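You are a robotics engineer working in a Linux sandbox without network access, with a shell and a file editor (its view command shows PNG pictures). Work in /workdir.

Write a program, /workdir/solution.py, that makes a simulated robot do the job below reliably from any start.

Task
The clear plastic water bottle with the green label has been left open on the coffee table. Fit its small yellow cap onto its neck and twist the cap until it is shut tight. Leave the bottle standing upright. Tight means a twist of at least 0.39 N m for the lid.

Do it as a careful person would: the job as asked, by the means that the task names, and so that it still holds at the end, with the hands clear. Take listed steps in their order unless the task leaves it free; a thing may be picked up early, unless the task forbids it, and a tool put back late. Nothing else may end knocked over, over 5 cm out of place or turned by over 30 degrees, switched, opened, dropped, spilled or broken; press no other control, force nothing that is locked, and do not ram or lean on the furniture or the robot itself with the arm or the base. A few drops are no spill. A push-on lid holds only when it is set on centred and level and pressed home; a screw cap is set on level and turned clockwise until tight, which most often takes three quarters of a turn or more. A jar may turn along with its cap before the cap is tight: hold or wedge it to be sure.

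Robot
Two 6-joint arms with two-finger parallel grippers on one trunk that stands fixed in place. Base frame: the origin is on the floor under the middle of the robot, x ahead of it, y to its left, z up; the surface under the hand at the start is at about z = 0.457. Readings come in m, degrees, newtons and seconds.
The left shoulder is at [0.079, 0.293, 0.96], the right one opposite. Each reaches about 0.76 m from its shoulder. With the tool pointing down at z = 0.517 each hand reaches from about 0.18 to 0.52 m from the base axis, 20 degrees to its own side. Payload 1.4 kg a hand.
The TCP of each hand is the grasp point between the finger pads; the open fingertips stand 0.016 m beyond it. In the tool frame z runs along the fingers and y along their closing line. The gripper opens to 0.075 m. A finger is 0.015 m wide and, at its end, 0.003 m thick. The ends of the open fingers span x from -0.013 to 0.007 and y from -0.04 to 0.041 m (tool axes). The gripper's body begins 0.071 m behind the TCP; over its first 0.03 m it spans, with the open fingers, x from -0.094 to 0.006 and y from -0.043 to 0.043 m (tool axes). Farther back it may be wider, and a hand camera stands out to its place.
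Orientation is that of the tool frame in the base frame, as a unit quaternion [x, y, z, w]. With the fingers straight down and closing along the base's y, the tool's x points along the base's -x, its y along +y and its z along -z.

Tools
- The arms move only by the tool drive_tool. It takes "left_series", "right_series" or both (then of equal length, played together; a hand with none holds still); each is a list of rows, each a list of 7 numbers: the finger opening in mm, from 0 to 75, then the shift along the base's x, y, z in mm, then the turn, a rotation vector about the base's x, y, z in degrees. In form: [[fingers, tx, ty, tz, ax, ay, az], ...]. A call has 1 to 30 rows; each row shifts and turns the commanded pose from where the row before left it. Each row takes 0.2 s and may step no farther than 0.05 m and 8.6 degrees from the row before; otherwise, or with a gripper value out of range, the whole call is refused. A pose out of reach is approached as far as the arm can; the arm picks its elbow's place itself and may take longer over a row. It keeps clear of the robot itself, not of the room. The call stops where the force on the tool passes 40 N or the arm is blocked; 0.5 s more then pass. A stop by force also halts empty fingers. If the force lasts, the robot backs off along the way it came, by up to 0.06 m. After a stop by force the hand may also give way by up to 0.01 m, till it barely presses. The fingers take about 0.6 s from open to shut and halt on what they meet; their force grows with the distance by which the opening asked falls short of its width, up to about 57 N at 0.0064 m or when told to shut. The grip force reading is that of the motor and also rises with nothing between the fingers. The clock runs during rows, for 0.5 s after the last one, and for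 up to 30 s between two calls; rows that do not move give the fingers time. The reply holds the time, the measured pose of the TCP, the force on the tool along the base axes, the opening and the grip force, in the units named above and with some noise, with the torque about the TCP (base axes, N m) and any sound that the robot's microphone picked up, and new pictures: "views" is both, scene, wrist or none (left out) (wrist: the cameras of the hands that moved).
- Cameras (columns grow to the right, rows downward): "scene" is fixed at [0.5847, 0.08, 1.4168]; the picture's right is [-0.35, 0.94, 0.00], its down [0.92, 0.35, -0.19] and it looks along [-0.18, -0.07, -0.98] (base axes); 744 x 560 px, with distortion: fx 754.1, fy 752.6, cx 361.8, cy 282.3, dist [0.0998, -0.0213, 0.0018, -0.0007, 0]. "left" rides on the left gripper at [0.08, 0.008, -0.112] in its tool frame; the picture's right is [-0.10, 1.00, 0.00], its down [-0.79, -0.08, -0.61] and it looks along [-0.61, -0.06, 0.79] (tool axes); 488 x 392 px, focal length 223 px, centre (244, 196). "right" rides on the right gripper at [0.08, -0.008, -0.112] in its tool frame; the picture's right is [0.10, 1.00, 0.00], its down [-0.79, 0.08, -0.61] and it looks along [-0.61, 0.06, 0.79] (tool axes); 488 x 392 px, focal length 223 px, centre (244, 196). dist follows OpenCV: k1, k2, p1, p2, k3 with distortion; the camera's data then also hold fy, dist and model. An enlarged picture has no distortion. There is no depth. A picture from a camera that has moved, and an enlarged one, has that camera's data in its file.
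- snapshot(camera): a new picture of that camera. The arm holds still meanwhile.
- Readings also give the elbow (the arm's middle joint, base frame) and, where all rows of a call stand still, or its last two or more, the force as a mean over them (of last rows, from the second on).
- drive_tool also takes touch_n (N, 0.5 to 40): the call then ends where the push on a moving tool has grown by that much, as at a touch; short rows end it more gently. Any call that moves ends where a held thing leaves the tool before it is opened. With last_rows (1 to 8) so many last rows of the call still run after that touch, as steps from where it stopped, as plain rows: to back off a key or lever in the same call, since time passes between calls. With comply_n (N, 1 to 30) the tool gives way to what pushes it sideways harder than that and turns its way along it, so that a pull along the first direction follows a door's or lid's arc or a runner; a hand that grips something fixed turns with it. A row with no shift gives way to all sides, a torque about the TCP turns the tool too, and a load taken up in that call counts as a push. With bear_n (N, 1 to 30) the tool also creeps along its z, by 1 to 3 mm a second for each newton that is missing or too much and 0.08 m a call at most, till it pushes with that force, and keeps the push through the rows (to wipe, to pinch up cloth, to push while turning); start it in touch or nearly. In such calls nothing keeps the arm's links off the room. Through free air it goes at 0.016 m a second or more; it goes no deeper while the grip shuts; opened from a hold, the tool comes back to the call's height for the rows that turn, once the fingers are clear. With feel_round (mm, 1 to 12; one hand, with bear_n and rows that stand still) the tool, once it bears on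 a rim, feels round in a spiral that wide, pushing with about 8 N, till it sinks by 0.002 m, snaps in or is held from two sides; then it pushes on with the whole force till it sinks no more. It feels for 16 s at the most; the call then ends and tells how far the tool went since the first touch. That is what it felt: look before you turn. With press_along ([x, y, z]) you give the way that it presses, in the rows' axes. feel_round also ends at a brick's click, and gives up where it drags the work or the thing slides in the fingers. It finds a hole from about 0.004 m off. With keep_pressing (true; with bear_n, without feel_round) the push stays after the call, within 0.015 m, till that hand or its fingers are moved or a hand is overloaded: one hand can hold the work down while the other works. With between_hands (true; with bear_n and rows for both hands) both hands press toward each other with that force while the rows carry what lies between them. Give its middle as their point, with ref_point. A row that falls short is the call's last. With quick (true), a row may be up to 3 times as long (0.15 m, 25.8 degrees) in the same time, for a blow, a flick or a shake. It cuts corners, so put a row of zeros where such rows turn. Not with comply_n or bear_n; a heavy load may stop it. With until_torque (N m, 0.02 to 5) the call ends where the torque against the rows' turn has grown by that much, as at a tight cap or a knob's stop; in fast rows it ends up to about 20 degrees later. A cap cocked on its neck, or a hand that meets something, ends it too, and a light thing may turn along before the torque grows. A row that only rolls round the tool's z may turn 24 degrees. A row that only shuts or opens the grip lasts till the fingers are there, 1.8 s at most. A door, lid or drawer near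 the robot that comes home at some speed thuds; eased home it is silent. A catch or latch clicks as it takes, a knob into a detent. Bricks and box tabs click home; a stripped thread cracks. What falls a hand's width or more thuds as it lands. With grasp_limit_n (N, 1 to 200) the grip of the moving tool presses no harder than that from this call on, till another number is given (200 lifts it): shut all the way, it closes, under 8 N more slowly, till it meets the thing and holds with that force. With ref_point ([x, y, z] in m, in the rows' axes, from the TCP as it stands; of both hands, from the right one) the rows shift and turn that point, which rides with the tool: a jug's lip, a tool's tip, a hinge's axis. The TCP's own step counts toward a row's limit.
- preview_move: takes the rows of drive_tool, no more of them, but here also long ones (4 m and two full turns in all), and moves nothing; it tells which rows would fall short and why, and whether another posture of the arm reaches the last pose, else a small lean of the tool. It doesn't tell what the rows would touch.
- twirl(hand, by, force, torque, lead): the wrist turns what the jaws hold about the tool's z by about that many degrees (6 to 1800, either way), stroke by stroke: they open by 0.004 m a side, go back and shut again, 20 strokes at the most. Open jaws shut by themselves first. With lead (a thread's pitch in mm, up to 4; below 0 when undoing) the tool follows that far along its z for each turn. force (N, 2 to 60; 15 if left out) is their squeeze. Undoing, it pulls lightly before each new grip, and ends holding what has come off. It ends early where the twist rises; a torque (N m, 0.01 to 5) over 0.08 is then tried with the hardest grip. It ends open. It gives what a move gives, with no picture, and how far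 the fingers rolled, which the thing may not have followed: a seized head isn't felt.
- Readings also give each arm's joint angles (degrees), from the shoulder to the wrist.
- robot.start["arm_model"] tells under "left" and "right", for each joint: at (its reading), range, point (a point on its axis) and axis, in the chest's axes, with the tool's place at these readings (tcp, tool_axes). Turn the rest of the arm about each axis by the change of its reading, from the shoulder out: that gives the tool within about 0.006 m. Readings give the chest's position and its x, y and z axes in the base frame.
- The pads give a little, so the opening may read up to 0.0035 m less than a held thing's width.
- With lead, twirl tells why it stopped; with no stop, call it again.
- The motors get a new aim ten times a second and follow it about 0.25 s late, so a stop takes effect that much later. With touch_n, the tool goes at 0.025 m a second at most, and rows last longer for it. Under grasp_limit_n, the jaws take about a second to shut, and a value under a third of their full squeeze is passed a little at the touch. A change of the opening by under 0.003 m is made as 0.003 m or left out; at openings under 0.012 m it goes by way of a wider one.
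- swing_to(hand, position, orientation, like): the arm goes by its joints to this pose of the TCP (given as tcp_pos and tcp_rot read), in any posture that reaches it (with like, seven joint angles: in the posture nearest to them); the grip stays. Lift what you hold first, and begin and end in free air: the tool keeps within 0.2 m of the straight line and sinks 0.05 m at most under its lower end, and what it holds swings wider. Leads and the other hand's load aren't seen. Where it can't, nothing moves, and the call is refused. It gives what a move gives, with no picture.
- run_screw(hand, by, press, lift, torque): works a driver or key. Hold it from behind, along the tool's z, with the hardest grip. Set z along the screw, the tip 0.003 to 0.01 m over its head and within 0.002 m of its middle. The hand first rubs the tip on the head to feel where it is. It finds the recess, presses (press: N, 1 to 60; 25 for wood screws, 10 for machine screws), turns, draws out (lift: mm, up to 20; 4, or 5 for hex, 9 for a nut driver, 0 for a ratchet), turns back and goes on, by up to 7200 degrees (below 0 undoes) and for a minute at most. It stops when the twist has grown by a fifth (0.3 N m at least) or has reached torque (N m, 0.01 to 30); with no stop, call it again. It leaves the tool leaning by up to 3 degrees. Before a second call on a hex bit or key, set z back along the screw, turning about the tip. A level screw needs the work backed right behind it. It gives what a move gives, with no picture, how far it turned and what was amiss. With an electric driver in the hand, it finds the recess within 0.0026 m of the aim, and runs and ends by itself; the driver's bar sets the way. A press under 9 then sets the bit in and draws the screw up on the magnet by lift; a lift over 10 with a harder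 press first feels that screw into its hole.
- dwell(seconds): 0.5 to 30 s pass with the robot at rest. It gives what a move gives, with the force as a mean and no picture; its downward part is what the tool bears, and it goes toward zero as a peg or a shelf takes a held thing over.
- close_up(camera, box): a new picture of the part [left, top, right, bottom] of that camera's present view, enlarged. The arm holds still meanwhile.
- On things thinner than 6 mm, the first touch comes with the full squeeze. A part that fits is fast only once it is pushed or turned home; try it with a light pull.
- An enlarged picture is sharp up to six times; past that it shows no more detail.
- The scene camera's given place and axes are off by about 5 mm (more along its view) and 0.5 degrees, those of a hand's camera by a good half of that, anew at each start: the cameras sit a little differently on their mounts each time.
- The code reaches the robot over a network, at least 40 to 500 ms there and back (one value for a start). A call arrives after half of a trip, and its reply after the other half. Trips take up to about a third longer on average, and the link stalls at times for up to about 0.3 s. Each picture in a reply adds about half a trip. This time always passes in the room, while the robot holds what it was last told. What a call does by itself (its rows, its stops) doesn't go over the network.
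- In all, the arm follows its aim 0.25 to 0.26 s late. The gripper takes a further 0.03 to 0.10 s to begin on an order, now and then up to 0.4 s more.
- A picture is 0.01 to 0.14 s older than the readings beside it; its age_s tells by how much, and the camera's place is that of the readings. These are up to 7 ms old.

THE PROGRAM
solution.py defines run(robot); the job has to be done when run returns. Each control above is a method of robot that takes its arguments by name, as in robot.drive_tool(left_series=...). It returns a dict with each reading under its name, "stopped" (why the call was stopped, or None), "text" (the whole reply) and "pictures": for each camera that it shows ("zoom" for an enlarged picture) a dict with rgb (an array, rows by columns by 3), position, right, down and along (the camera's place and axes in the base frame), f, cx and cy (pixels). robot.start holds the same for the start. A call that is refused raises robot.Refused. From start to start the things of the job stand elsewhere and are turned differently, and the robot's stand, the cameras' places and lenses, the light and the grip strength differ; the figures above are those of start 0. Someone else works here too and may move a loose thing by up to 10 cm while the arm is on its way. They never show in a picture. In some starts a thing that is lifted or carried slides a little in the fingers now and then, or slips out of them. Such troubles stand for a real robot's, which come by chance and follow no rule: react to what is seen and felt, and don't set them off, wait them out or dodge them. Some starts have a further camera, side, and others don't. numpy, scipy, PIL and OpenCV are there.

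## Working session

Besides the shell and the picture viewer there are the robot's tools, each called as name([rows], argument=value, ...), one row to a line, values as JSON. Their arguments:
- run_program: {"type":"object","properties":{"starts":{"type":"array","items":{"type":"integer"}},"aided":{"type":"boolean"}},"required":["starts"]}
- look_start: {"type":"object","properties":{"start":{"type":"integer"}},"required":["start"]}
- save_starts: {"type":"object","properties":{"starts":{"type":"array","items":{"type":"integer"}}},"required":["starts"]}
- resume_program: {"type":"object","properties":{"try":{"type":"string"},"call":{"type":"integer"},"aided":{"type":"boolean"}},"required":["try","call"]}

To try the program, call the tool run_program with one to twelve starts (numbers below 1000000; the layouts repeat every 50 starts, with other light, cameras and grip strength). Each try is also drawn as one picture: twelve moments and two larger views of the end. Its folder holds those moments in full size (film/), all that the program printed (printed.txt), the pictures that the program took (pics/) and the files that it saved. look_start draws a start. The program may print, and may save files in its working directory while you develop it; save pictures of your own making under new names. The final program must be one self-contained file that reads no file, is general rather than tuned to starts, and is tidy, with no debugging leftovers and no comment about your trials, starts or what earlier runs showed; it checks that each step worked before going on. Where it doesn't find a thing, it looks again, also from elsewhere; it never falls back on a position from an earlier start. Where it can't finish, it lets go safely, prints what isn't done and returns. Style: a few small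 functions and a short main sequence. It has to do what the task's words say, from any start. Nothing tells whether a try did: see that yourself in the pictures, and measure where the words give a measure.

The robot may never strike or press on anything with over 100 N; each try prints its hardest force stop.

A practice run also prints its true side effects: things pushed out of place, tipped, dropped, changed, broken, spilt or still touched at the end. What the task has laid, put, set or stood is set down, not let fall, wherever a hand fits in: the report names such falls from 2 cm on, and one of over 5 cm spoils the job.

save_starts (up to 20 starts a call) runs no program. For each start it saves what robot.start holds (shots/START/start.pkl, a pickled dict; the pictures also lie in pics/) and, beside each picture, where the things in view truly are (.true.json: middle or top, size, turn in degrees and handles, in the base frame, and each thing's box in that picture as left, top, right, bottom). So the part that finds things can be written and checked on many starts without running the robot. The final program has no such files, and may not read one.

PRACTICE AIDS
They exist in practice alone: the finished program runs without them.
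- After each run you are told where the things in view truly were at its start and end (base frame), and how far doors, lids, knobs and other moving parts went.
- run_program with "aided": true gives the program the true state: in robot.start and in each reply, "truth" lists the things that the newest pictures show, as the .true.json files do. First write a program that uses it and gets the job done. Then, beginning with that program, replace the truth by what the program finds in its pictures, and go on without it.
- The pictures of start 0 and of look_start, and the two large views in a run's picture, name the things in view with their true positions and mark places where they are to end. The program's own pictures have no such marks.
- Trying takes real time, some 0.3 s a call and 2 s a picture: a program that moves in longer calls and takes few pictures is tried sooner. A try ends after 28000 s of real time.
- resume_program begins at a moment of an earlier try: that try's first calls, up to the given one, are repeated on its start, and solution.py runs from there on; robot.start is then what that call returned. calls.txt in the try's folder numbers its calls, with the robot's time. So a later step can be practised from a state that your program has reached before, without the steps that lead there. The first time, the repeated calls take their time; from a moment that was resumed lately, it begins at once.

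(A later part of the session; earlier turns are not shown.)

```bash
cd /workdir; sed -n 1,460p main.py
```

```text
"""Fit the yellow cap on the water bottle and twist it tight.

One hand picks the cap and sets it on the neck, the right hand then holds the bottle, and the left hand twists.
A bottle that stands too near or too far for that is slid to a better spot, and back again once it is shut.
Places are those of the scene camera's frame; each arm learns its own offsets to it from its pictures.
"""
import re
from collections import namedtuple

import cv2
import numpy as np
from scipy.optimize import least_squares
from scipy.spatial.transform import Rotation

TABLE = 0.457
CRUISE = TABLE + 0.29
UP = np.array([0.0, 0.0, 1.0])
PINCH = np.array([0.002, 0.0, 0.012])
FINGER = np.array([[7, 54, -36], [7, 44.4, -13], [7, 39.6, 12], [-8, 37.5, 13], [-34.6, 37.5, -26]]) / 1000
ZONE = np.array([[x, y, TABLE + z] for x in (0.2, 0.72) for y in (-0.26, 0.32) for z in (0, 0.2)])
LOOKOUTS = [np.array([x, y, TABLE]) for x, y in ((0.52, -0.06), (0.46, 0.12), (0.34, 0.0))]
WORKPLACE = np.array([0.44, 0.08, TABLE])
SWERVES = 0, 0, 20, -20, 0, 40, -40, 0  # degrees by which each attempt varies the hands' headings
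SEATED, ON_RIM = 0.0133, 0.0195  # heights of the cap's centre over the collar's
LEAN = 8  # degrees by which the cap's near edge hangs low as it is set on
TWIST = 0.47  # N m, with a margin over what counts as tight
BORNE = 2.7  # N of the bottle's weight that the hand takes while sliding it
LEAST_BEND = 28  # degrees at the elbow; a straighter arm is unsteady
STIFFNESS = np.array([80, 80, 80, 10, 10, 10])  # N m for each radian by which a joint gives
FRICTION = np.array([0.2, 0.6, 0.25, 0.25, 0.3, 0.25])  # degrees by which each joint trails its command

# Outlines are strokes of (radius, first angle, last angle, first level, last level, points) in mm and degrees.
Shape = namedtuple("Shape", "name height fillet wall front strokes")
SIDES = (14.6, -85, -85, -4, 3, 6), (14.6, 85, 85, 3, -4, 6)
TOP, SKIRT = (14.5, -100, -260, 5, 5, 20), (14.6, 80, -80, -5.2, -5.2, 24)
CAP = Shape("cap", TABLE + 0.0065, 0.0015, 0.004, 0.008, (*SIDES, TOP, SKIRT))
CAP_FROM_ASIDE = CAP._replace(
    fillet=0.0007, strokes=((15.3, -85, -85, -4, 3, 6), (15.3, 85, 85, 3, -4, 6), (15.5, 80, -80, -6, -6, 24)))
CAPPED = Shape("bottle", TABLE + 0.212, 0.0015, 0.002, 0.008, (*SIDES, TOP, (14.5, 70, -70, -12.5, -12.5, 16)))
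CAPPED_FROM_NEAR = CAPPED._replace(strokes=((14.6, -85, -85, -5, 3, 10), (14.6, 85, 85, 3, -5, 10), TOP))
CAPPED_FROM_BELOW = CAPPED._replace(strokes=(*SIDES, (14.5, -80, 80, 5, 5, 14)))
COLLAR_FROM_ASIDE = Shape("bottle", TABLE + 0.2, 0.0005, 0.0014, 0.0145, (
    (15.5, 88, -88, -1.5, -1.5, 24), (15.5, -85, -85, -1, 1.5, 4), (14.5, -60, 60, 1.5, 1.5, 14), (15.5, 85, 85, 1.5, -1, 4)))
COLLAR = COLLAR_FROM_ASIDE._replace(
    strokes=(*COLLAR_FROM_ASIDE.strokes, (15.5, -92, -115, 1.5, 1.5, 5), (15.5, 115, 92, 1.5, 1.5, 5)))


class Trouble(Exception):
    """A step did not work out."""


def unit(vectors):
    return vectors / (np.linalg.norm(vectors, axis=-1, keepdims=True) + 1e-12)


def turn(vector):
    return cv2.Rodrigues(np.asarray(vector, float))[0]


def turn_between(start, end):
    return Rotation.from_matrix(end @ start.T).as_rotvec()


def ahead(heading):
    return np.array([np.cos(np.radians(heading)), np.sin(np.radians(heading)), 0])


def at_height(place, height):
    return np.array([place[0], place[1], height])


def apart(first, second):
    return np.linalg.norm((first - second)[..., :2], axis=-1)


def attitude(heading, tilt):
    """Tool axes with the fingers tilted from straight down toward a heading (degrees)."""
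    return turn(np.radians(heading) * UP) @ turn([0, -np.radians(tilt), 0]) @ np.diag([-1.0, 1, -1])


def axes_of(pic):
    return np.array([pic["right"], pic["down"], pic["along"]]).T


def posed(pic, position, axes):
    return dict(pic, position=position, right=axes[:, 0], down=axes[:, 1], along=axes[:, 2])


def shifted(pic, error):
    return posed(pic, pic["position"] + error[:3], turn(error[3:]) @ axes_of(pic))


def project(pic, points):
    local = (points - pic["position"]) @ axes_of(pic)
    flat = local[..., :2] / np.maximum(local[..., 2:], 1e-3)
    if "dist" in pic:
        r2 = np.minimum(np.square(flat).sum(-1, keepdims=True), 4)
        flat = flat * (1 + pic["dist"][0] * r2 + pic["dist"][1] * r2 ** 2)
    return flat * [pic["f"], pic.get("fy", pic["f"])] + [pic["cx"] - 0.5, pic["cy"] - 0.5]


def sample(pic, image, points):
    pixels = project(pic, points).astype(np.float32)
    return cv2.remap(image.astype(np.float32), pixels[..., 0], pixels[..., 1], cv2.INTER_LINEAR)


def blur(image, sigma):
    return cv2.GaussianBlur(image.astype(np.float32), (0, 0), sigma)


def plane(middle, spread, step):
    x, y = np.mgrid[-spread:spread:step, -spread:spread:step]
    return middle + np.dstack([x, y, 0 * x])


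def bare_wood(top_view):
    red, green, blue = np.moveaxis(blur(top_view, 1), -1, 0) + 1
    mask = (abs(red / green - 1.5) < 0.35) & (abs(green / blue - 1.38) < 0.33) & (red > 25)
    return cv2.erode(cv2.morphologyEx(mask.astype(np.float32), cv2.MORPH_OPEN, np.ones((15, 15))), np.ones((7, 7)))


def grain(top_view, mask, scale):
    shade = np.log(top_view.sum(-1) + 10) * mask
    return blur(shade, scale) / (blur(mask, scale) + 1e-3) - blur(shade, 4 * scale) / (blur(mask, 4 * scale) + 1e-3)


def match_grain(scene, pic, step=0.002):
    """Error of a hand camera's pose and its covariance, by laying its view of the wood over the scene's."""
    grid = plane(at_height(ZONE.mean(0), TABLE), 0.34, step)
    fixed = sample(scene, scene["rgb"], grid)
    wood, error, prior = bare_wood(fixed), np.zeros(6), np.diag([0.02 ** -2] * 3 + [0.1 ** -2] * 3)
    for scale in [8] * 4 + [5] * 4 + [3] * 3 + [2] * 3 + [1.3] * 4:
        view = shifted(pic, error)
        moving, rays = sample(view, pic["rgb"], grid), grid - view["position"]
        mask = wood * bare_wood(moving) * (np.linalg.norm(rays, axis=-1) < -3 * rays[..., 2])
        used = cv2.erode(mask, np.ones((5, 5))) > 0
        if used.sum() < 1500:
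            return None
        a, b = (g / g[used].std() for g in (grain(fixed, mask, scale), grain(moving, mask, scale)))
        slope, rays, misfit = np.dstack(np.gradient((a + b) / 2, step))[used], rays[used], (b - a)[used]
        slope = np.c_[slope, -(slope * rays[:, :2]).sum(1) / rays[:, 2]]
        jac = -np.c_[slope, np.cross(rays, slope)]
        weight = 1 / (5 * np.median(abs(misfit)) ** 2 + misfit ** 2) / (5 * scale ** 2)
        spread = np.linalg.inv(jac.T * weight @ jac + prior)
        error -= spread @ (jac.T * weight @ misfit + prior @ error)
    sure = np.corrcoef(a[used], b[used])[0, 1] > 0.55 and np.trace(spread[:3, :3]) < 0.003 ** 2
    return (error, spread) if sure else None


def edge_normals(lines, eye):
    return unit(np.cross(np.gradient(lines, axis=-2), lines - eye))


def fit_edges(pic, image, outline, start, reaches, freedom):
    """Place and turn (six numbers) that lay an outline on the picture's edges, and the share of it that fits."""
    pose, prior = np.array(start), np.diag(np.array(freedom) ** -2.0)
    for reach in reaches:
        points, normals = outline(pose)
        steps = np.linspace(-reach, reach, 25)
        fall = -np.gradient(sample(pic, image, points[:, None] + steps[:, None] * normals[:, None]), axis=1)
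        fall = np.linalg.norm(fall, axis=-1) if image.ndim == 3 else fall.clip(0)
        peak = (fall - 0.6 * fall.max(1, keepdims=True)).clip(0) + 1e-9
        offset, trust = peak @ steps / peak.sum(1), np.minimum(fall.max(1) / (np.median(fall.max(1)) + 1e-9), 1)
        jac, step = np.c_[normals, np.cross(points - pose[:3], normals)], np.zeros(6)
        for _ in range(5):
            weight = trust / ((reach / 4) ** 2 + (offset - jac @ step) ** 2)
            step = np.linalg.solve(jac.T * weight @ jac + prior, jac.T @ (weight * offset) + prior @ (start - pose))
        pose += step
    return pose, np.mean(trust * (abs(offset - jac @ step) < reach / 3))


def match_fingers(pic, place, rot):
    """How far the wide open fingers appear from where they belong, in the tool's axes."""
    lines = [np.linspace(*FINGER[k:k + 2], 11)[1:-1][::-side] * [1, side, 1] for side in (1, -1) for k in (0, 1, 3)]
    lines, image = place + (np.array(lines) - PINCH) @ rot.T, blur(np.log(pic["rgb"] + 20.0), 0.7)
    points, normals = lines.reshape(-1, 3), edge_normals(lines, pic["position"]).reshape(-1, 3)
    shifts = np.mgrid[-9:10, -9:10, -9:10:3].reshape(3, -1).T / 1000 @ axes_of(pic).T
    inner, outer = (sample(pic, image, points + shifts[:, None] + reach * normals) for reach in (-0.001, 0.001))
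    best = shifts[np.linalg.norm(inner - outer, axis=-1).clip(0, 0.4).mean(1).argmax()]
    pose, share = fit_edges(pic, image, lambda pose: (points + pose[:3], normals), np.r_[best, 0, 0, 0],
                            (0.002, 0.0015, 0.0015), [0.005] * 3 + [1e-6] * 3)
    return pose[:3] @ rot if share > 0.55 else None


def outline_of(shape, centres, eye, axis=UP):
    """Points on the outline of a round shape as the eye sees it, and their outward normals."""
    centres = centres[..., None, :]
    near = unit(eye - centres - ((eye - centres) @ axis)[..., None] * axis)
    lines = []
    for radius, first, last, low, high, count in shape.strokes:
        angles, levels = np.radians(np.linspace([first], [last], count)), np.linspace([low], [high], count)
        spokes = np.cos(angles) * near + np.sin(angles) * np.cross(axis, near)
        lines.append(centres + (radius * spokes + levels * axis) / 1000)
    normals = np.concatenate([edge_normals(line, eye) for line in lines], -2)
    return np.concatenate(lines, -2) + shape.fillet * normals, normals


def yellow(pic):
    red, green, blue = np.moveaxis(blur(pic["rgb"], 0.8), -1, 0)
    return green - blue - 0.3 * abs(red - 1.2 * green)


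def likeness(pic, shape, centres):
    """For each centre, how far the shape there is yellow inside and not outside, nor in a ring's hole (0 to 1)."""
    image, scores = yellow(pic), np.zeros(len(centres))
    purity = image / (blur(pic["rgb"][..., 1], 0.8) + 30)
    front = centres + shape.front * unit(at_height(pic["position"], centres[0, 2]) - centres)
    hopeful = np.flatnonzero(sample(pic, purity, front.reshape(-1, 1, 3)) > 0.15)
    if len(hopeful):
        points, normals = outline_of(shape, centres[hopeful], pic["position"])
        inside, outside, hole = (sample(pic, image, points + reach * normals) for reach in (-shape.wall, 0.002, -0.0055))
        contrast = inside - (np.maximum(outside, hole) if shape is COLLAR else outside)
        edged = (2 * contrast / (abs(inside).mean(1, keepdims=True) + 15)).clip(-0.5, 1).mean(1)
        scores[hopeful] = edged * (sample(pic, purity, points - shape.wall * normals).mean(1) / 0.27).clip(0, 1)
    return scores


def candidates(pic, shape, middle, spread):
    """The few likeliest centres of a shape at its usual height."""
    centres = plane(at_height(middle, shape.height), spread, 0.0015).reshape(-1, 3)
    scores = np.concatenate([likeness(pic, shape, part) for part in np.array_split(centres, len(centres) // 30000 + 1)])
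    for _ in range(3):
        best = centres[scores.argmax()]
        if scores.max() > 0.2:
            yield best
        scores[apart(centres, best) < 0.03] = 0


def measure(pic, shape, guess, leaning=False):
    """Centre and lean of a shape that a close-up shows near the guess, or None."""
    centres = guess + np.mgrid[-10:11, -10:11].reshape(2, -1).T / 1000 @ axes_of(pic).T[:2]
    scores, pixel = likeness(pic, shape, centres), np.linalg.norm(guess - pic["position"]) / pic["f"]
    pose, share = fit_edges(
        pic, yellow(pic), lambda pose: outline_of(shape, pose[:3], pic["position"], turn(pose[3:]) @ UP),
        np.r_[centres[scores > scores.max() - 0.03].mean(0), 0, 0, 0],
        np.maximum([0.003, 0.003, 0.002, 0.0015, 0.001, 0.001], 3 * pixel), [0.02] * 3 + [0.2 if leaning else 1e-6] * 3)
    return pose if share > 0.5 and scores.max() > 0.4 else None


class Camera:
    """The scene camera."""

    def __init__(self, robot, name):
        self.robot, self.name, self.first = robot, name, robot.start["pictures"][name]

    def taken(self, pic):
        return pic

    def view(self):
        return self.first

    def look(self):
        return self.taken(self.robot.snapshot(camera=self.name)["pictures"][self.name])

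    def close_up(self, *places):
        """An enlarged picture of these places and a little around them."""
        view = self.view()
        corners = np.array([place + side * 0.024 * (view["right"] + view["down"]) for place in places for side in (1, -1)])
        pixels, size = project(view, corners), np.array(view["rgb"].shape[1::-1])
        half = size / 2 * np.clip((np.ptp(pixels, axis=0) / size).max(), 1 / 6, 0.98)
        middle = np.clip((pixels.min(0) + pixels.max(0)) / 2, half, size - half)
        box = [int(v) for v in (*(middle - half), *(middle + half))]
        return self.taken(self.robot.close_up(camera=self.name, box=box)["pictures"]["zoom"])

    def spot(self, pic, shape, middle=ZONE.mean(0), spread=0.32):
        """Where a shape is that shows in the picture, if a close-up bears out its outline and its height."""
        for guess in candidates(pic, shape, middle, spread):
            pose, eye = measure(self.close_up(guess), shape, guess), pic["position"]
            if pose is not None and abs(pose[2] - shape.height) < 0.02 + 0.022 * abs(eye[2] - shape.height):
                near = np.linalg.norm(guess - eye) < 0.2
                return pose[:3] if near else eye + (pose[:3] - eye) * (shape.height - eye[2]) / (pose[2] - eye[2])
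        return None


class Hand(Camera):
    """An arm with its gripper and camera. Its place is that of the pinch point, corrected by the learnt offsets."""

    def __init__(self, robot, name):
        super().__init__(robot, name)
        model = {key: np.array(value, float) for key, value in robot.start["arm_model"][name].items()}
        chest, self.live = np.array(robot.start["chest position"]), np.linalg.norm(model["axis"], axis=1) > 0.5
        self.zero, self.axes = model["at"][self.live], model["axis"][self.live]
        self.low, self.high = (model["range"][self.live] + [0.3, -0.3]).T
        self.low[2] = LEAST_BEND
        self.pivots, self.home = model["point"][self.live] + chest, (model["tcp"] + chest, model["tool_axes"].T)
        self.offsets, self.doubt = np.zeros(12), np.diag(np.repeat([0.02, 0.04, 0.01, 0.0035], 3) ** 2)
        self.read(robot.start)
        self.aim, self.sag, self.opening, self.other = self.reading, np.zeros(6), 75, None
        self.load = np.zeros(3)
        place, rot = self.reading
        self.mount = rot.T @ (self.first["position"] - place), rot.T @ axes_of(self.first)

    def read(self, reply):
        self.reply = {key[len(self.name) + 1:]: value for key, value in reply.items() if key.startswith(self.name)}
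        self.joints = np.array(self.reply["joint angles"])[self.live]
        self.reading = np.array(self.reply["tcp_pos"]), Rotation.from_quat(self.reply["tcp_rot"]).as_matrix()

    def forward(self, joints):
        """Place, axes and Jacobian of the TCP at these joint readings."""
        rot, shift, pivots, axes = np.eye(3), np.zeros(3), [], []
        for axis, pivot, angle in zip(self.axes, self.pivots, np.radians(joints - self.zero)):
            pivots.append(rot @ pivot + shift)
            axes.append(rot @ axis)
            rot = rot @ turn(axis * angle)
            shift = pivots[-1] - rot @ pivot
        place = rot @ self.home[0] + shift
        return place, rot @ self.home[1], np.vstack([np.cross(axes, place - pivots).T, np.transpose(axes)])

    def solve(self, place, rot):
        """Joint readings that come nearest to a pose of the TCP; its height counts most."""
        weight = np.array([1, 1, 3, 0.2, 0.2, 0.2])

        def miss(joints):
            now, now_rot, _ = self.forward(joints)
            return weight * np.r_[now - place, turn_between(rot, now_rot)]

        def slope(joints):
            return np.radians(weight[:, None] * self.forward(joints)[2])

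        return least_squares(miss, self.joints.clip(self.low, self.high), slope, (self.low, self.high), max_nfev=40).x

    def joint_turns(self, place, rot):
        """How far each joint has to turn to take the TCP from its reading to a pose."""
        now, now_rot, _ = self.forward(self.joints)
        return self.solve(now + place - self.reading[0], rot @ self.reading[1].T @ now_rot) - self.joints

    def reading_at(self, joints):
        """The pose of the TCP that would be read at these joint angles."""
        now, then = self.forward(self.joints), self.forward(joints)
        return self.reading[0] + then[0] - now[0], then[1] @ now[1].T @ self.reading[1]

    def gap(self, place, rot):
        """How far from a place the joints' ranges leave the hand."""
        target = self.as_read(place, rot)
        return np.linalg.norm(self.forward(self.solve(*target))[0] - target[0])

    def bearing(self, place):
        return np.degrees(np.arctan2(*(place - self.pivots[0])[1::-1]))

    def effect(self, joints, camera=None):
        """How the offsets (joints, arm's foot, camera mount) shift and turn the TCP or the camera."""
        place, rot, jac = self.forward(joints)
        if camera is not None:
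            jac[:3] += np.cross(jac[3:].T, camera - place).T
        return np.hstack([jac, np.eye(6, 3), np.eye(6, 3) @ rot * (camera is not None)])

    def pose(self):
        error = self.effect(self.joints) @ self.offsets
        rot = turn(error[3:]) @ self.reading[1]
        return self.reading[0] + error[:3] + rot @ PINCH, rot

    def as_read(self, place, rot):
        error = self.effect(self.solve(place - rot @ PINCH, rot)) @ self.offsets
        return place - rot @ PINCH - error[:3], turn(-error[3:]) @ rot

    def taken(self, pic):
        rot = Rotation.from_matrix(axes_of(pic) @ self.mount[1].T).as_matrix()
        self.reading = pic["position"] - rot @ self.mount[0], rot
        return self.view(pic)

    def view(self, pic=None):
        """A picture's data with the camera where it truly is now."""
        place, rot = self.reading
        pic = posed(pic or self.first, place + rot @ self.mount[0], rot @ self.mount[1])
        return shifted(pic, self.effect(self.joints, pic["position"]) @ self.offsets)

    def learn(self, effect, surprise, noise):
        gain = self.doubt @ effect.T @ np.linalg.inv(effect @ self.doubt @ effect.T + noise)
        self.offsets, self.doubt = self.offsets + gain @ surprise, self.doubt - gain @ effect @ self.doubt

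    def calibrate(self, table, pic):
        """Learn the offsets from a picture just taken; gives it back with its pose put right."""
        shift = match_fingers(self.view(pic), *self.pose()) if self.opening == 75 else None
        if shift is not None:
            self.learn(np.eye(12)[9:], -shift, 0.001 ** 2 * np.eye(3))
        found = match_grain(table, self.view(pic))
        if found:
            noise = 4 * found[1] + np.diag(np.repeat([0.0015, 0.004], 3) ** 2)
            self.learn(self.effect(self.joints, pic["position"]), found[0], noise)
        return self.view(pic)

    def series(self, aims):
        """The rows that take the commanded pose through these poses of the TCP."""
        return {self.name + "_series": [
            [float(v) for v in (self.opening, *1000 * (new[0] - old[0]), *np.degrees(turn_between(old[1], new[1])))]
            for old, new in zip([self.aim] + aims, aims)]}

    def shortfall(self, poses):
        """Roughly the mm by which the arm would miss these poses, each taken a little nearer and a little farther."""
        aims = [self.as_read(place + spare * ahead(self.bearing(place)), rot) for place, rot in poses for spare in (-0.012, 0.012)]
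        short = re.search(r"short: row ([^(]+).*?short by ([\d.]+) m and ([\d.]+)", self.robot.preview_move(**self.series(aims))["text"])
        return 4 + 1000 * float(short[2]) + float(short[3]) + 24 * short[1].count(",") if short else 0

    def drive(self, aims, **options):
        """Send the commanded pose through these poses of the TCP, one row each; tells whether all were in reach."""
        for part in (aims[first:first + 30] for first in range(0, len(aims), 30)):
            before, reply = self.joints, self.robot.drive_tool(**self.series(part), **options)
            self.read(reply)
            if reply["stopped"]:
                self.other.read(reply)
                self.aim, self.other.aim = self.reading, self.other.reading
                raise Trouble(reply["stopped"])
            if "out of reach" in reply["text"]:
                self.aim = self.reading
                return False
            self.aim = part[-1]
            self.learn_sag(self.joints - before)
        return True

    def learn_sag(self, turned):
        """A joint that has turned lags by its sag and its friction; one that sticks lags by anything near its sag."""
        lag = self.joint_turns(*self.aim)
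        trailing = 0.4 * self.sag + 0.6 * (lag - np.sign(turned) * FRICTION)
        self.sag = np.where(abs(turned) > 0.25, trailing, self.sag.clip(lag - FRICTION, lag + FRICTION)).clip(-2, 2)

    def glide(self, place, rot, step=0.035):
        """Take the commanded pose straight to a pose of the TCP, slowing down toward the end."""
        start, start_rot = self.aim
        swing, turns = turn_between(start_rot, rot), abs(self.joint_turns(place, rot)).max()
        rows = max(np.linalg.norm(place - start) / step, np.degrees(np.linalg.norm(swing)) / 8, turns / (250 * step))
        shares = np.sin(np.linspace(0, np.pi / 2, int(1.6 * rows) + 2)[1:])
        return self.drive([(start + (place - start) * share, turn(swing * share) @ start_rot) for share in shares])

    def move(self, place, rot, step=0.035):
        return self.glide(*self.as_read(place, rot), step)

    def approach(self, place, rot, step, weight=0):
        """Go toward a pose, leading the joints by their sag, friction and load; gives the reading to be expected."""
        need = self.joint_turns(*self.as_read(place, rot))
        droop = np.degrees(weight * self.forward(self.joints + need)[2][2] / STIFFNESS)
        lead = self.sag + droop + FRICTION * (need / 0.15).clip(-1, 1)
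        command = self.solve(*self.forward(self.joints + need + lead)[:2])
        expected = self.reading_at(command - lead)
        self.glide(*self.reading_at(command), step)
        return expected

    def settle(self, place, rot, within, step=0.035):
        """Go about that near to a pose, or to the nearest in reach."""
        for slack in np.linspace(1, 2.2, 7):
            goal, goal_rot = self.approach(place, rot, step)
            miss, askew = np.linalg.norm(goal - self.reading[0]), np.linalg.norm(turn_between(self.reading[1], goal_rot))
            if miss < slack * within and askew < slack * (0.01 + 5 * within):
                return

    def nudge(self, shift, step=0.035):
        self.glide(self.aim[0] + shift, self.aim[1], step)

    def rise(self):
        lacking = CRUISE - self.pose()[0][2]
        if lacking > 0.02:
            self.nudge(lacking * UP)

    def park(self):
        side = np.sign(self.pivots[0][1])
        place = np.array([0.33, 0.33 * side, CRUISE + 0.1])
        if apart(self.pose()[0], place) > 0.04:
            self.rise()
            self.move(place, attitude(-40 * side, 5), step=0.045)
            if np.linalg.norm(self.aim[0] - self.reading[0]) > 0.014:
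                self.aim = self.reading
```

```bash
cd /workdir; sed -n 461,910p main.py
```

```text
    def clear_way(self):
        """Lift the hand high above the things on the table, and take the other one out of its way."""
        self.rise()
        self.other.park()

    def grip(self, opening, force=200):
        self.opening = opening
        self.drive([self.aim] * 2, grasp_limit_n=force)
        return self.reply["width"]

    def tilt(self):
        return np.degrees(np.arccos(-self.pose()[1][2, 2]))

    def heading(self):
        return np.degrees(np.arctan2(*self.pose()[1][1::-1, 2]))

    def has_cap(self):
        return self.opening == 0 and 0.026 < self.reply["width"] < 0.037


def room_for(hand, cap, heading, neck):
    """The gap between the bottle and a hand that comes down on the cap."""
    way, aside = ahead(heading), ahead(heading + 90)
    fingertips = [(cap + side * 0.027 * aside, 0.012) for side in (1, -1)]
    body = [(cap - back * way, width) for back, width in ((0.04, 0.05), (0.08, 0.06), (0.15, 0.06))]
    forearm = body[-1][0] - 0.08 * ahead(hand.bearing(body[-1][0])), 0.05
    return min(apart(middle, neck) - width for middle, width in (*fingertips, *body, forearm)) - 0.032


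def choose(hand, options):
    """The cheapest of (cost, poses, plan) and its cost, where falling short of the poses costs more."""
    best = np.inf, None
    for cost, poses, plan in sorted(options, key=lambda option: option[0]):
        if cost < best[0]:
            best = min(best, (cost + hand.shortfall(poses), plan))
    return best


def ways_to_pick(hand, cap, neck, swerve):
    """Headings for taking the cap, dearer close to the bottle; the tilt is flatter where that reaches farther."""
    beyond = cap + 0.005 * ahead(hand.bearing(cap))
    for heading in hand.bearing(cap) + np.arange(-75, 76, 15):
        room = 1000 * min(room_for(hand, cap, heading, neck), 0.025)
        if room > -5:
            tilt = 48 if hand.gap(beyond, attitude(heading, 45)) > 0.002 else 45
            poses = [(place, attitude(heading, tilt)) for place in (at_height(cap, CRUISE), cap)]
            yield 25 - room + abs(heading - hand.bearing(cap) - swerve) / 20, poses, (heading, tilt)


def ways_to_neck(hand, neck, swerve):
    """Headings for working on the bottle's neck; those along the arm cost least."""
    for heading in hand.bearing(neck) + np.arange(-75, 76, 15):
        poses = (at_height(neck, CRUISE), attitude(heading, 45)), (neck, attitude(heading, 45 + LEAN))
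        yield abs(heading - hand.bearing(neck) - swerve) / 10, poses, heading


def ways_to_hold(hand, cap, swerve):
    """Headings, tilts and heights for a hold on the bottle's waist, low enough to leave the cap to the other hand."""
    for rank, (tilt, height) in enumerate([(78, TABLE + 0.108), (72, TABLE + 0.098), (82, TABLE + 0.128)]):
        for heading in hand.bearing(cap) + np.arange(0, 76, 15):
            back, rot = cap - 0.1 * ahead(heading), attitude(heading, tilt)
            poses = (back + 0.04 * UP, attitude(heading, 50)), (at_height(back, height), rot), (at_height(cap, height), rot)
            yield 3 * rank + abs(heading - hand.bearing(cap) - 40 - swerve) / 15, poses, (heading, tilt, height)


def ways_to_twist(hand, cap):
    """Tilts, first headings and sweeps of a stroke, each with room to spare outward and toward the other hand."""
    outward, across = cap + 0.015 * ahead(hand.bearing(cap)), cap - 0.02 * hand.other.pose()[1][:, 2]
    for rank, (tilt, lead, sweep) in enumerate([(10, 80, 160), (20, 70, 140), (10, 45, 125), (20, 40, 110), (0, 100, 130)]):
        first = hand.bearing(cap) + lead
        rots = [attitude(heading, tilt) for heading in np.linspace(first, first - sweep, 5)]
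        poses = [(cap + 0.08 * UP, rots[0]), *((outward, rot) for rot in rots), *((across, rot) for rot in rots[::-1])]
        yield rank / 2, poses, (tilt, first, sweep)


def free_spot(table, bottle):
    """A spot for the bottle on bare table, near the workplace and on the way there."""
    grid = plane(WORKPLACE, 0.2, 0.002)
    free = (bare_wood(sample(table, table["rgb"], grid)) > 0) | (apart(grid, bottle) < 0.06)
    room = 0.002 * cv2.distanceTransform(free.astype(np.uint8), cv2.DIST_L2, 3)
    cost = apart(grid, WORKPLACE) ** 2 / 0.04 + apart(grid, bottle) + 10 * (0.06 - room).clip(0)
    return grid.reshape(-1, 3)[cost.argmin()]


def sight(hand, *things):
    """Centres and leans of (shape, guess) pairs, from one close-up."""
    for _ in range(3):
        pic = hand.close_up(*(guess for _, guess in things))
        poses = [measure(pic, shape, guess, shape is CAP_FROM_ASIDE and guess[2] > TABLE + 0.1) for shape, guess in things]
        lost = [shape.name for pose, (shape, _) in zip(poses, things) if pose is None]
        if not lost:
            return poses
    raise Trouble(f"the {lost[0]} is out of sight")


def take_cap(hand, shape, cap, rot, force):
    """Bring the open fingers down round the cap by sight and shut them."""
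    hand.opening = 55
    hand.settle(cap + 0.026 * UP, rot, 0.004, step=0.02)
    cap = sight(hand, (shape, cap))[0][:3]
    hand.settle(cap + (0.003 if cap[2] < TABLE + 0.1 else 0.001) * UP, rot, 0.0022, step=0.008)
    hand.grip(0, force)
    if not hand.has_cap():
        raise Trouble("the cap is not between the fingers")
    hand.load = (cap - hand.pose()[0]) @ rot * [1, 0, 1]
    return cap


def draw_cap_nearer(hand, rot):
    """Slide a cap that only the very fingertips have reached toward the arm, and take it afresh."""
    hand.settle(hand.pose()[0] - 0.035 * ahead(hand.heading()), rot, 0.004, step=0.008)
    cap = at_height(hand.pose()[0] + rot @ hand.load, CAP.height)
    hand.grip(55)
    return take_cap(hand, CAP_FROM_ASIDE, cap, rot, 20)


def sight_load(hand, neck):
    """Centre and lean of the held cap, and the collar's centre; keeps track of the cap's place in the fingers."""
    place, rot = hand.pose()
    cap, collar = sight(hand, (CAP_FROM_ASIDE, place + rot @ hand.load), (COLLAR_FROM_ASIDE, neck))
    hand.load = (hand.load + (cap[:3] - place) @ rot) / 2
    return cap, collar


def hover_cap(hand, neck, heading, rot, offset):
    """Steer the cap by sight to just over the mouth, at a small offset from it and with its near edge low.

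    It only ever comes down, which keeps the joints' friction the same. Gives the collar's place.
    """
    def come_down():
        for height in 0.06, 0.038:
            hand.move(neck + height * UP - rot @ hand.load, rot)

    sightings = [neck]
    come_down()
    for _ in range(14):
        cap, collar = sight_load(hand, neck)
        sightings.append(collar[:3])
        neck, askew = np.median(sightings[-4:], axis=0), cap[3:] - np.radians(LEAN) * ahead(heading - 90)
        miss = neck + offset + (ON_RIM + 0.0045) * UP - cap[:3]
        if miss[2] < -0.008 and np.linalg.norm(askew) > 0.08:
            rot = turn(-askew) @ rot
            come_down()
        elif miss[2] > -0.002 and abs(miss @ ahead(heading)) < 0.0018 and abs(miss @ ahead(heading + 90)) < 0.001:
            break
        else:
            hand.nudge(at_height(0.6 * miss, np.clip(miss[2], -0.005, 0)))
    if np.linalg.norm(miss) > 0.006:
        raise Trouble("the cap does not get over the bottle's mouth")
    return neck


def height_over(hand, cap, collar):
    """How high the cap stands over the collar, taking the two to be equally far from the camera."""
    eye = hand.view()["position"]
    return cap[2] - eye[2] - (collar[2] - eye[2]) * apart(cap[:3], eye) / apart(collar[:3], eye)


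def hook_cap(hand, neck, heading):
    """Let the cap down on the rim and slide it ahead till its edge hooks the neck and it sinks.

    Gives whether it did, and how far to the side it strayed. A pressing arm slides outward, so it presses aslant.
    """
    start, aside, strays = hand.pose()[0], ahead(heading + 90), []
    press = -UP - aside * (ahead(hand.bearing(neck)) @ aside)
    hand.nudge(0.002 * press - 0.004 * UP, step=0.003)
    for _ in range(10):
        cap, collar = sight_load(hand, neck)
        sunk = height_over(hand, cap, collar) < ON_RIM - 0.003
        strays.append(aside * ((cap - collar)[:3] @ aside))
        if sunk or (hand.pose()[0] - start) @ ahead(heading) > 0.008:
            break
        sink = 0.0003 if hand.reading[0][2] - hand.aim[0][2] > 0.008 else 0.002
        hand.nudge(0.0012 * ahead(heading) - 0.7 * strays[-1] + sink * press)
    return sunk, np.median(strays, axis=0)


def twist_of(hand):
    """The torque about the upright that the wrist's roll joint bears."""
    fingers = hand.pose()[1][:, 2]
    return np.dot(hand.reply["moment"], fingers) / fingers[2]


def wring(hand, sweep, idle):
    """One clockwise stroke, in steps that shorten under strain; tells whether the twist rose to tight.

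    `idle` collects the readings taken while the cap runs free, which are the joint's own friction.
    """
    (pivot, rot), angle, twists = hand.pose(), 4, [0.0]
    while angle < sweep and sum(twist > 0.3 for twist in twists) < 10:
        if not (hand.move(pivot, turn(-np.radians(angle) * UP) @ rot) and hand.has_cap()):
            break
        twists.append(twist_of(hand) - np.median(idle))
        if np.mean(twists[-2:]) > TWIST:
            return True
        if twists[-1] < 0.12:
            idle.append(twist_of(hand))
        angle += 12 if twists[-1] < 0.12 else 4
    return False


def clasp_bottle(hand):
    if not 0.05 < hand.grip(0, 36) < 0.068:
        raise Trouble("the bottle is not between the fingers")


def slide_bottle(hand, spot, heading):
    """Slide the held bottle to a spot with much of its weight taken off the table; tells how far it went."""
    (place, rot), sag = hand.pose(), hand.sag
    spot, turned = at_height(spot, place[2]), turn(np.radians(heading - hand.heading()) * UP) @ rot
    for pose, weight in ((place, rot), BORNE), ((spot, turned), BORNE), ((spot, turned), 0):
        hand.approach(*pose, 0.01, weight)
        hand.sag = sag
    return at_height(hand.pose()[0] - place, 0)


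class Job:
    """The steps of the task."""

    def __init__(self, robot):
        self.scene, self.left, self.right = Camera(robot, "scene"), Hand(robot, "left"), Hand(robot, "right")
        self.left.other, self.right.other = self.right, self.left
        self.table, self.carrier, self.origin, self.stand, self.tilt = self.scene.first, None, None, None, 45
        self.offered, self.seated, self.tight, self.swerve = False, False, False, 0

    def prepare(self):
        for hand in self.left, self.right:
            hand.calibrate(self.table, hand.first)
            hand.park()
        self.table = self.scene.close_up(*ZONE)
        self.left.calibrate(self.table, self.left.look())

    def views(self, targets):
        """Cameras and their pictures: first the scene's, then each hand's from over one target after another."""
        yield self.scene, self.scene.close_up(*ZONE)
        for target in [places[0] for places in targets if places] + LOOKOUTS:
            for hand in self.right, self.left:
                heading, reach = hand.bearing(target), np.clip(apart(target, hand.pivots[0]) - 0.1, 0.27, 0.48)
                hand.clear_way()
                hand.move(at_height(hand.pivots[0], CRUISE + 0.04) + reach * ahead(heading), attitude(heading, 10))
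                yield hand, hand.calibrate(self.table, hand.look())

    def survey(self):
        """Places of the capped bottle's top, or of the open one's collar and the loose cap; two views must agree."""
        shapes = [CAPPED] * self.offered + [COLLAR] + [CAP] * (not self.carrier)
        seen, sure = {shape: [] for shape in shapes}, {}
        for camera, pic in self.views(seen.values()):
            for shape in shapes:
                place = None if shape in sure else camera.spot(pic, shape)
                if place is not None:
                    if any(apart(place, earlier) < 0.03 for earlier in seen[shape]):
                        sure[shape] = place
                    seen[shape].append(place)
                if CAPPED in sure or (COLLAR in sure and (self.carrier or CAP in sure)):
                    return sure
        raise Trouble(f"the {'cap' if COLLAR in sure else 'bottle'} is not to be seen")

    def confirm(self, hand, shape, place):
        """Look at a thing from near by: its exact place, provided that it is still there."""
        seen = hand.spot(hand.calibrate(self.table, hand.look()), shape, place, 0.05)
        if seen is None or apart(seen, place) > 0.025:
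            raise Trouble(f"the {shape.name} is no longer where it was")
        return seen

    def look_over(self, hand, shape, place):
        """Take a hand high over the bottle's neck; gives its heading, and the neck's place as it sees it."""
        hand.clear_way()
        heading = choose(hand, ways_to_neck(hand, place, self.swerve))[1]
        hand.move(at_height(place, CRUISE), attitude(heading, 45))
        return heading, self.confirm(hand, shape, place)

    def plan_pick(self, cap, neck):
        """The hand, heading and tilt for taking the cap; the left hand is asked only where the right has it hard."""
        plans = {}
        for hand in self.right, self.left:
            if all(cost > 20 for cost, _ in plans.values()):
                hand.clear_way()
                plans[hand] = choose(hand, ways_to_pick(hand, cap, neck, self.swerve))
        hand = min(plans, key=lambda hand: plans[hand][0])
        if plans[hand][0] > 45:
            raise Trouble("no hand reaches the cap")
        hand.clear_way()
        return hand, *plans[hand][1]

    def pick_cap(self, cap, neck):
        hand, heading, tilt = self.plan_pick(cap, neck)
        rot, back = attitude(heading, tilt), cap - 0.02 * ahead(heading)
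        hand.move(at_height(back, CRUISE), rot)
        hand.opening = 55
        hand.move(back + 0.07 * UP, rot)
        cap = take_cap(hand, CAP_FROM_ASIDE, self.confirm(hand, CAP, cap), rot, 20)
        if hand.load[2] > 0.006:
            cap = draw_cap_nearer(hand, rot)
        self.carrier, self.tilt, self.origin = hand, hand.tilt(), (cap, rot)
        hand.nudge(0.03 * UP - 0.015 * ahead(heading), step=0.015)

    def set_cap_on(self, hand, neck):
        heading, neck = self.look_over(hand, COLLAR, neck)
        rot, self.offered, self.seated = attitude(heading, self.tilt + LEAN), True, False
        lead = np.zeros(3)
        for short in 0.003, 0.0045, 0.002, 0.003, 0.006:
            neck = hover_cap(hand, neck, heading, rot, lead - short * ahead(heading))
            sunk, stray = hook_cap(hand, neck, heading)
            if sunk:
                hand.grip(55)
                self.carrier = None
                hand.nudge(0.03 * UP, step=0.015)
                return neck + SEATED * UP
            lead = (lead - stray).clip(-0.002, 0.002)
            hand.nudge(0.03 * UP)
        raise Trouble("the cap does not go over the neck")

    def visit(self, hand, cap):
        """Bring a hand just over the cap on the bottle, unless it is there; gives the cap's place as it sees it."""
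        if np.linalg.norm(hand.pose()[0] - cap) > 0.05:
            heading, cap = self.look_over(hand, CAPPED_FROM_NEAR, cap)
            hand.move(cap + 0.03 * UP, attitude(heading, 45))
        return cap

    def check_seat(self, hand, cap):
        """See that the cap sits squarely on the neck; if it does not, take it off again."""
        cap = self.visit(hand, cap)
        cap, collar = sight(hand, (CAP_FROM_ASIDE, cap), (COLLAR_FROM_ASIDE, cap - SEATED * UP))
        if height_over(hand, cap, collar) > SEATED + 0.0025 or np.linalg.norm(cap[3:]) > 0.09:
            take_cap(hand, CAP_FROM_ASIDE, cap[:3], hand.pose()[1], 20)
            self.carrier, self.tilt = hand, hand.tilt()
            raise Trouble("the cap sat askew")
        self.seated = True
        return cap[:3]

    def hold_bottle(self, cap):
        hand, cap = self.right, self.visit(self.right, cap)
        heading, tilt, height = choose(hand, ways_to_hold(hand, cap, self.swerve))[1]
        way, aside, rot = ahead(heading), ahead(heading + 90), attitude(heading, tilt)
        hand.opening = 75
        hand.move(cap - 0.1 * way + 0.04 * UP, attitude(heading, 50))
        hand.settle(at_height(cap - 0.1 * way, height), rot, 0.004)
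        waist = at_height(cap + aside * ((self.confirm(hand, CAPPED_FROM_BELOW, cap) - cap) @ aside), height)
        for depth in -0.05, -0.02, 0.008:
            hand.settle(waist + depth * way, rot, 0.002, step=0.015)
        clasp_bottle(hand)

    def make_room(self, cap):
        """The cap's place and a plan for the strokes; a bottle that is too near or too far for that is moved first."""
        cost, plan = choose(self.left, ways_to_twist(self.left, cap))
        if cost > 4:
            hand, spot = self.right, free_spot(self.table, cap)
            self.stand = self.stand or (hand.pose()[0], hand.heading())
            cap = cap + slide_bottle(hand, spot, hand.bearing(spot) + 40)
            hand.grip(75)
            clasp_bottle(hand)
            cost, plan = choose(self.left, ways_to_twist(self.left, cap))
        if cost > 24:
            raise Trouble("the left hand has no room to twist")
        return cap, plan

    def tighten(self, cap, tilt, heading, sweep):
        """Twist stroke by stroke until the cap is tight, and is so again in a fresh grip."""
        hand, rot, idle, tight = self.left, attitude(heading, tilt), [0.12], 0
        hand.move(cap + 0.08 * UP, rot)
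        cap = self.confirm(hand, CAPPED_FROM_NEAR, cap)
        for _ in range(4 + 300 // sweep):
            cap = take_cap(hand, CAPPED_FROM_NEAR, cap, rot, 48)
            tight = tight + 1 if wring(hand, sweep, idle) else 0
            hand.grip(55)
            hand.nudge(0.03 * UP)
            if tight == 2:
                self.tight = True
                return
        raise Trouble("the cap does not come tight")

    def put_bottle_back(self, cap):
        """Slide the shut bottle back to just short of where it stood; gives the cap's place."""
        place, heading = self.stand
        self.left.park()
        cap = cap + slide_bottle(self.right, place + 0.01 * unit(at_height(cap - place, 0)), heading)
        self.stand = None
        return cap

    def close_bottle(self):
        places = self.survey()
        if CAPPED not in places and not self.carrier:
            self.pick_cap(places[CAP], places[COLLAR])
        hand = self.carrier or self.right
        top = places[CAPPED] if CAPPED in places else self.set_cap_on(hand, places[COLLAR])
        if not self.seated:
            top = self.check_seat(hand, top)
        self.hold_bottle(top)
        if not self.tight:
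            top, plan = self.make_room(top)
            self.tighten(top, *plan)
        if self.stand:
            top = self.put_bottle_back(top)
        self.withdraw()
        self.look_over(self.right, CAPPED_FROM_NEAR, top)

    def withdraw(self):
        """Let go of all but a cap that is being carried, and move both hands clear."""
        if self.carrier and not self.carrier.has_cap():
            self.carrier = None
        for hand in self.left, self.right:
            place, rot = hand.pose()
            if hand is not self.carrier and hand.opening == 0:
                hand.grip(75 if rot[2, 2] > -0.4 else 55)
            if rot[2, 2] > -0.4:
                hand.move(place - 0.1 * unit(at_height(rot[:, 2], 0)), rot, step=0.015)
            hand.rise()
            hand.opening = 0 if hand is self.carrier else 75
            hand.park()

    def put_cap_back(self):
        hand, (cap, rot) = self.carrier, self.origin
        hand.clear_way()
        hand.move(at_height(cap, CRUISE), rot)
        hand.settle(cap + 0.02 * UP, rot, 0.003)
        hand.settle(cap + 0.004 * UP, rot, 0.0015)
        self.carrier = None
        self.withdraw()


def run(robot):
    job = Job(robot)

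    def works(step):
        try:
            step()
            return True
        except (Trouble, robot.Refused) as trouble:
            print(f"{step.__name__}: {trouble}")
            return False

    works(job.prepare)
    for swerve in SWERVES:
        job.swerve = swerve
        done = works(job.close_bottle)
        if not works(job.withdraw):
            works(job.withdraw)
        if done:
            return
    if job.carrier:
        works(job.put_cap_back)
    print("Not done:", "the shut bottle is not seen standing in its place." if job.tight else "the cap is not on tight.")
```

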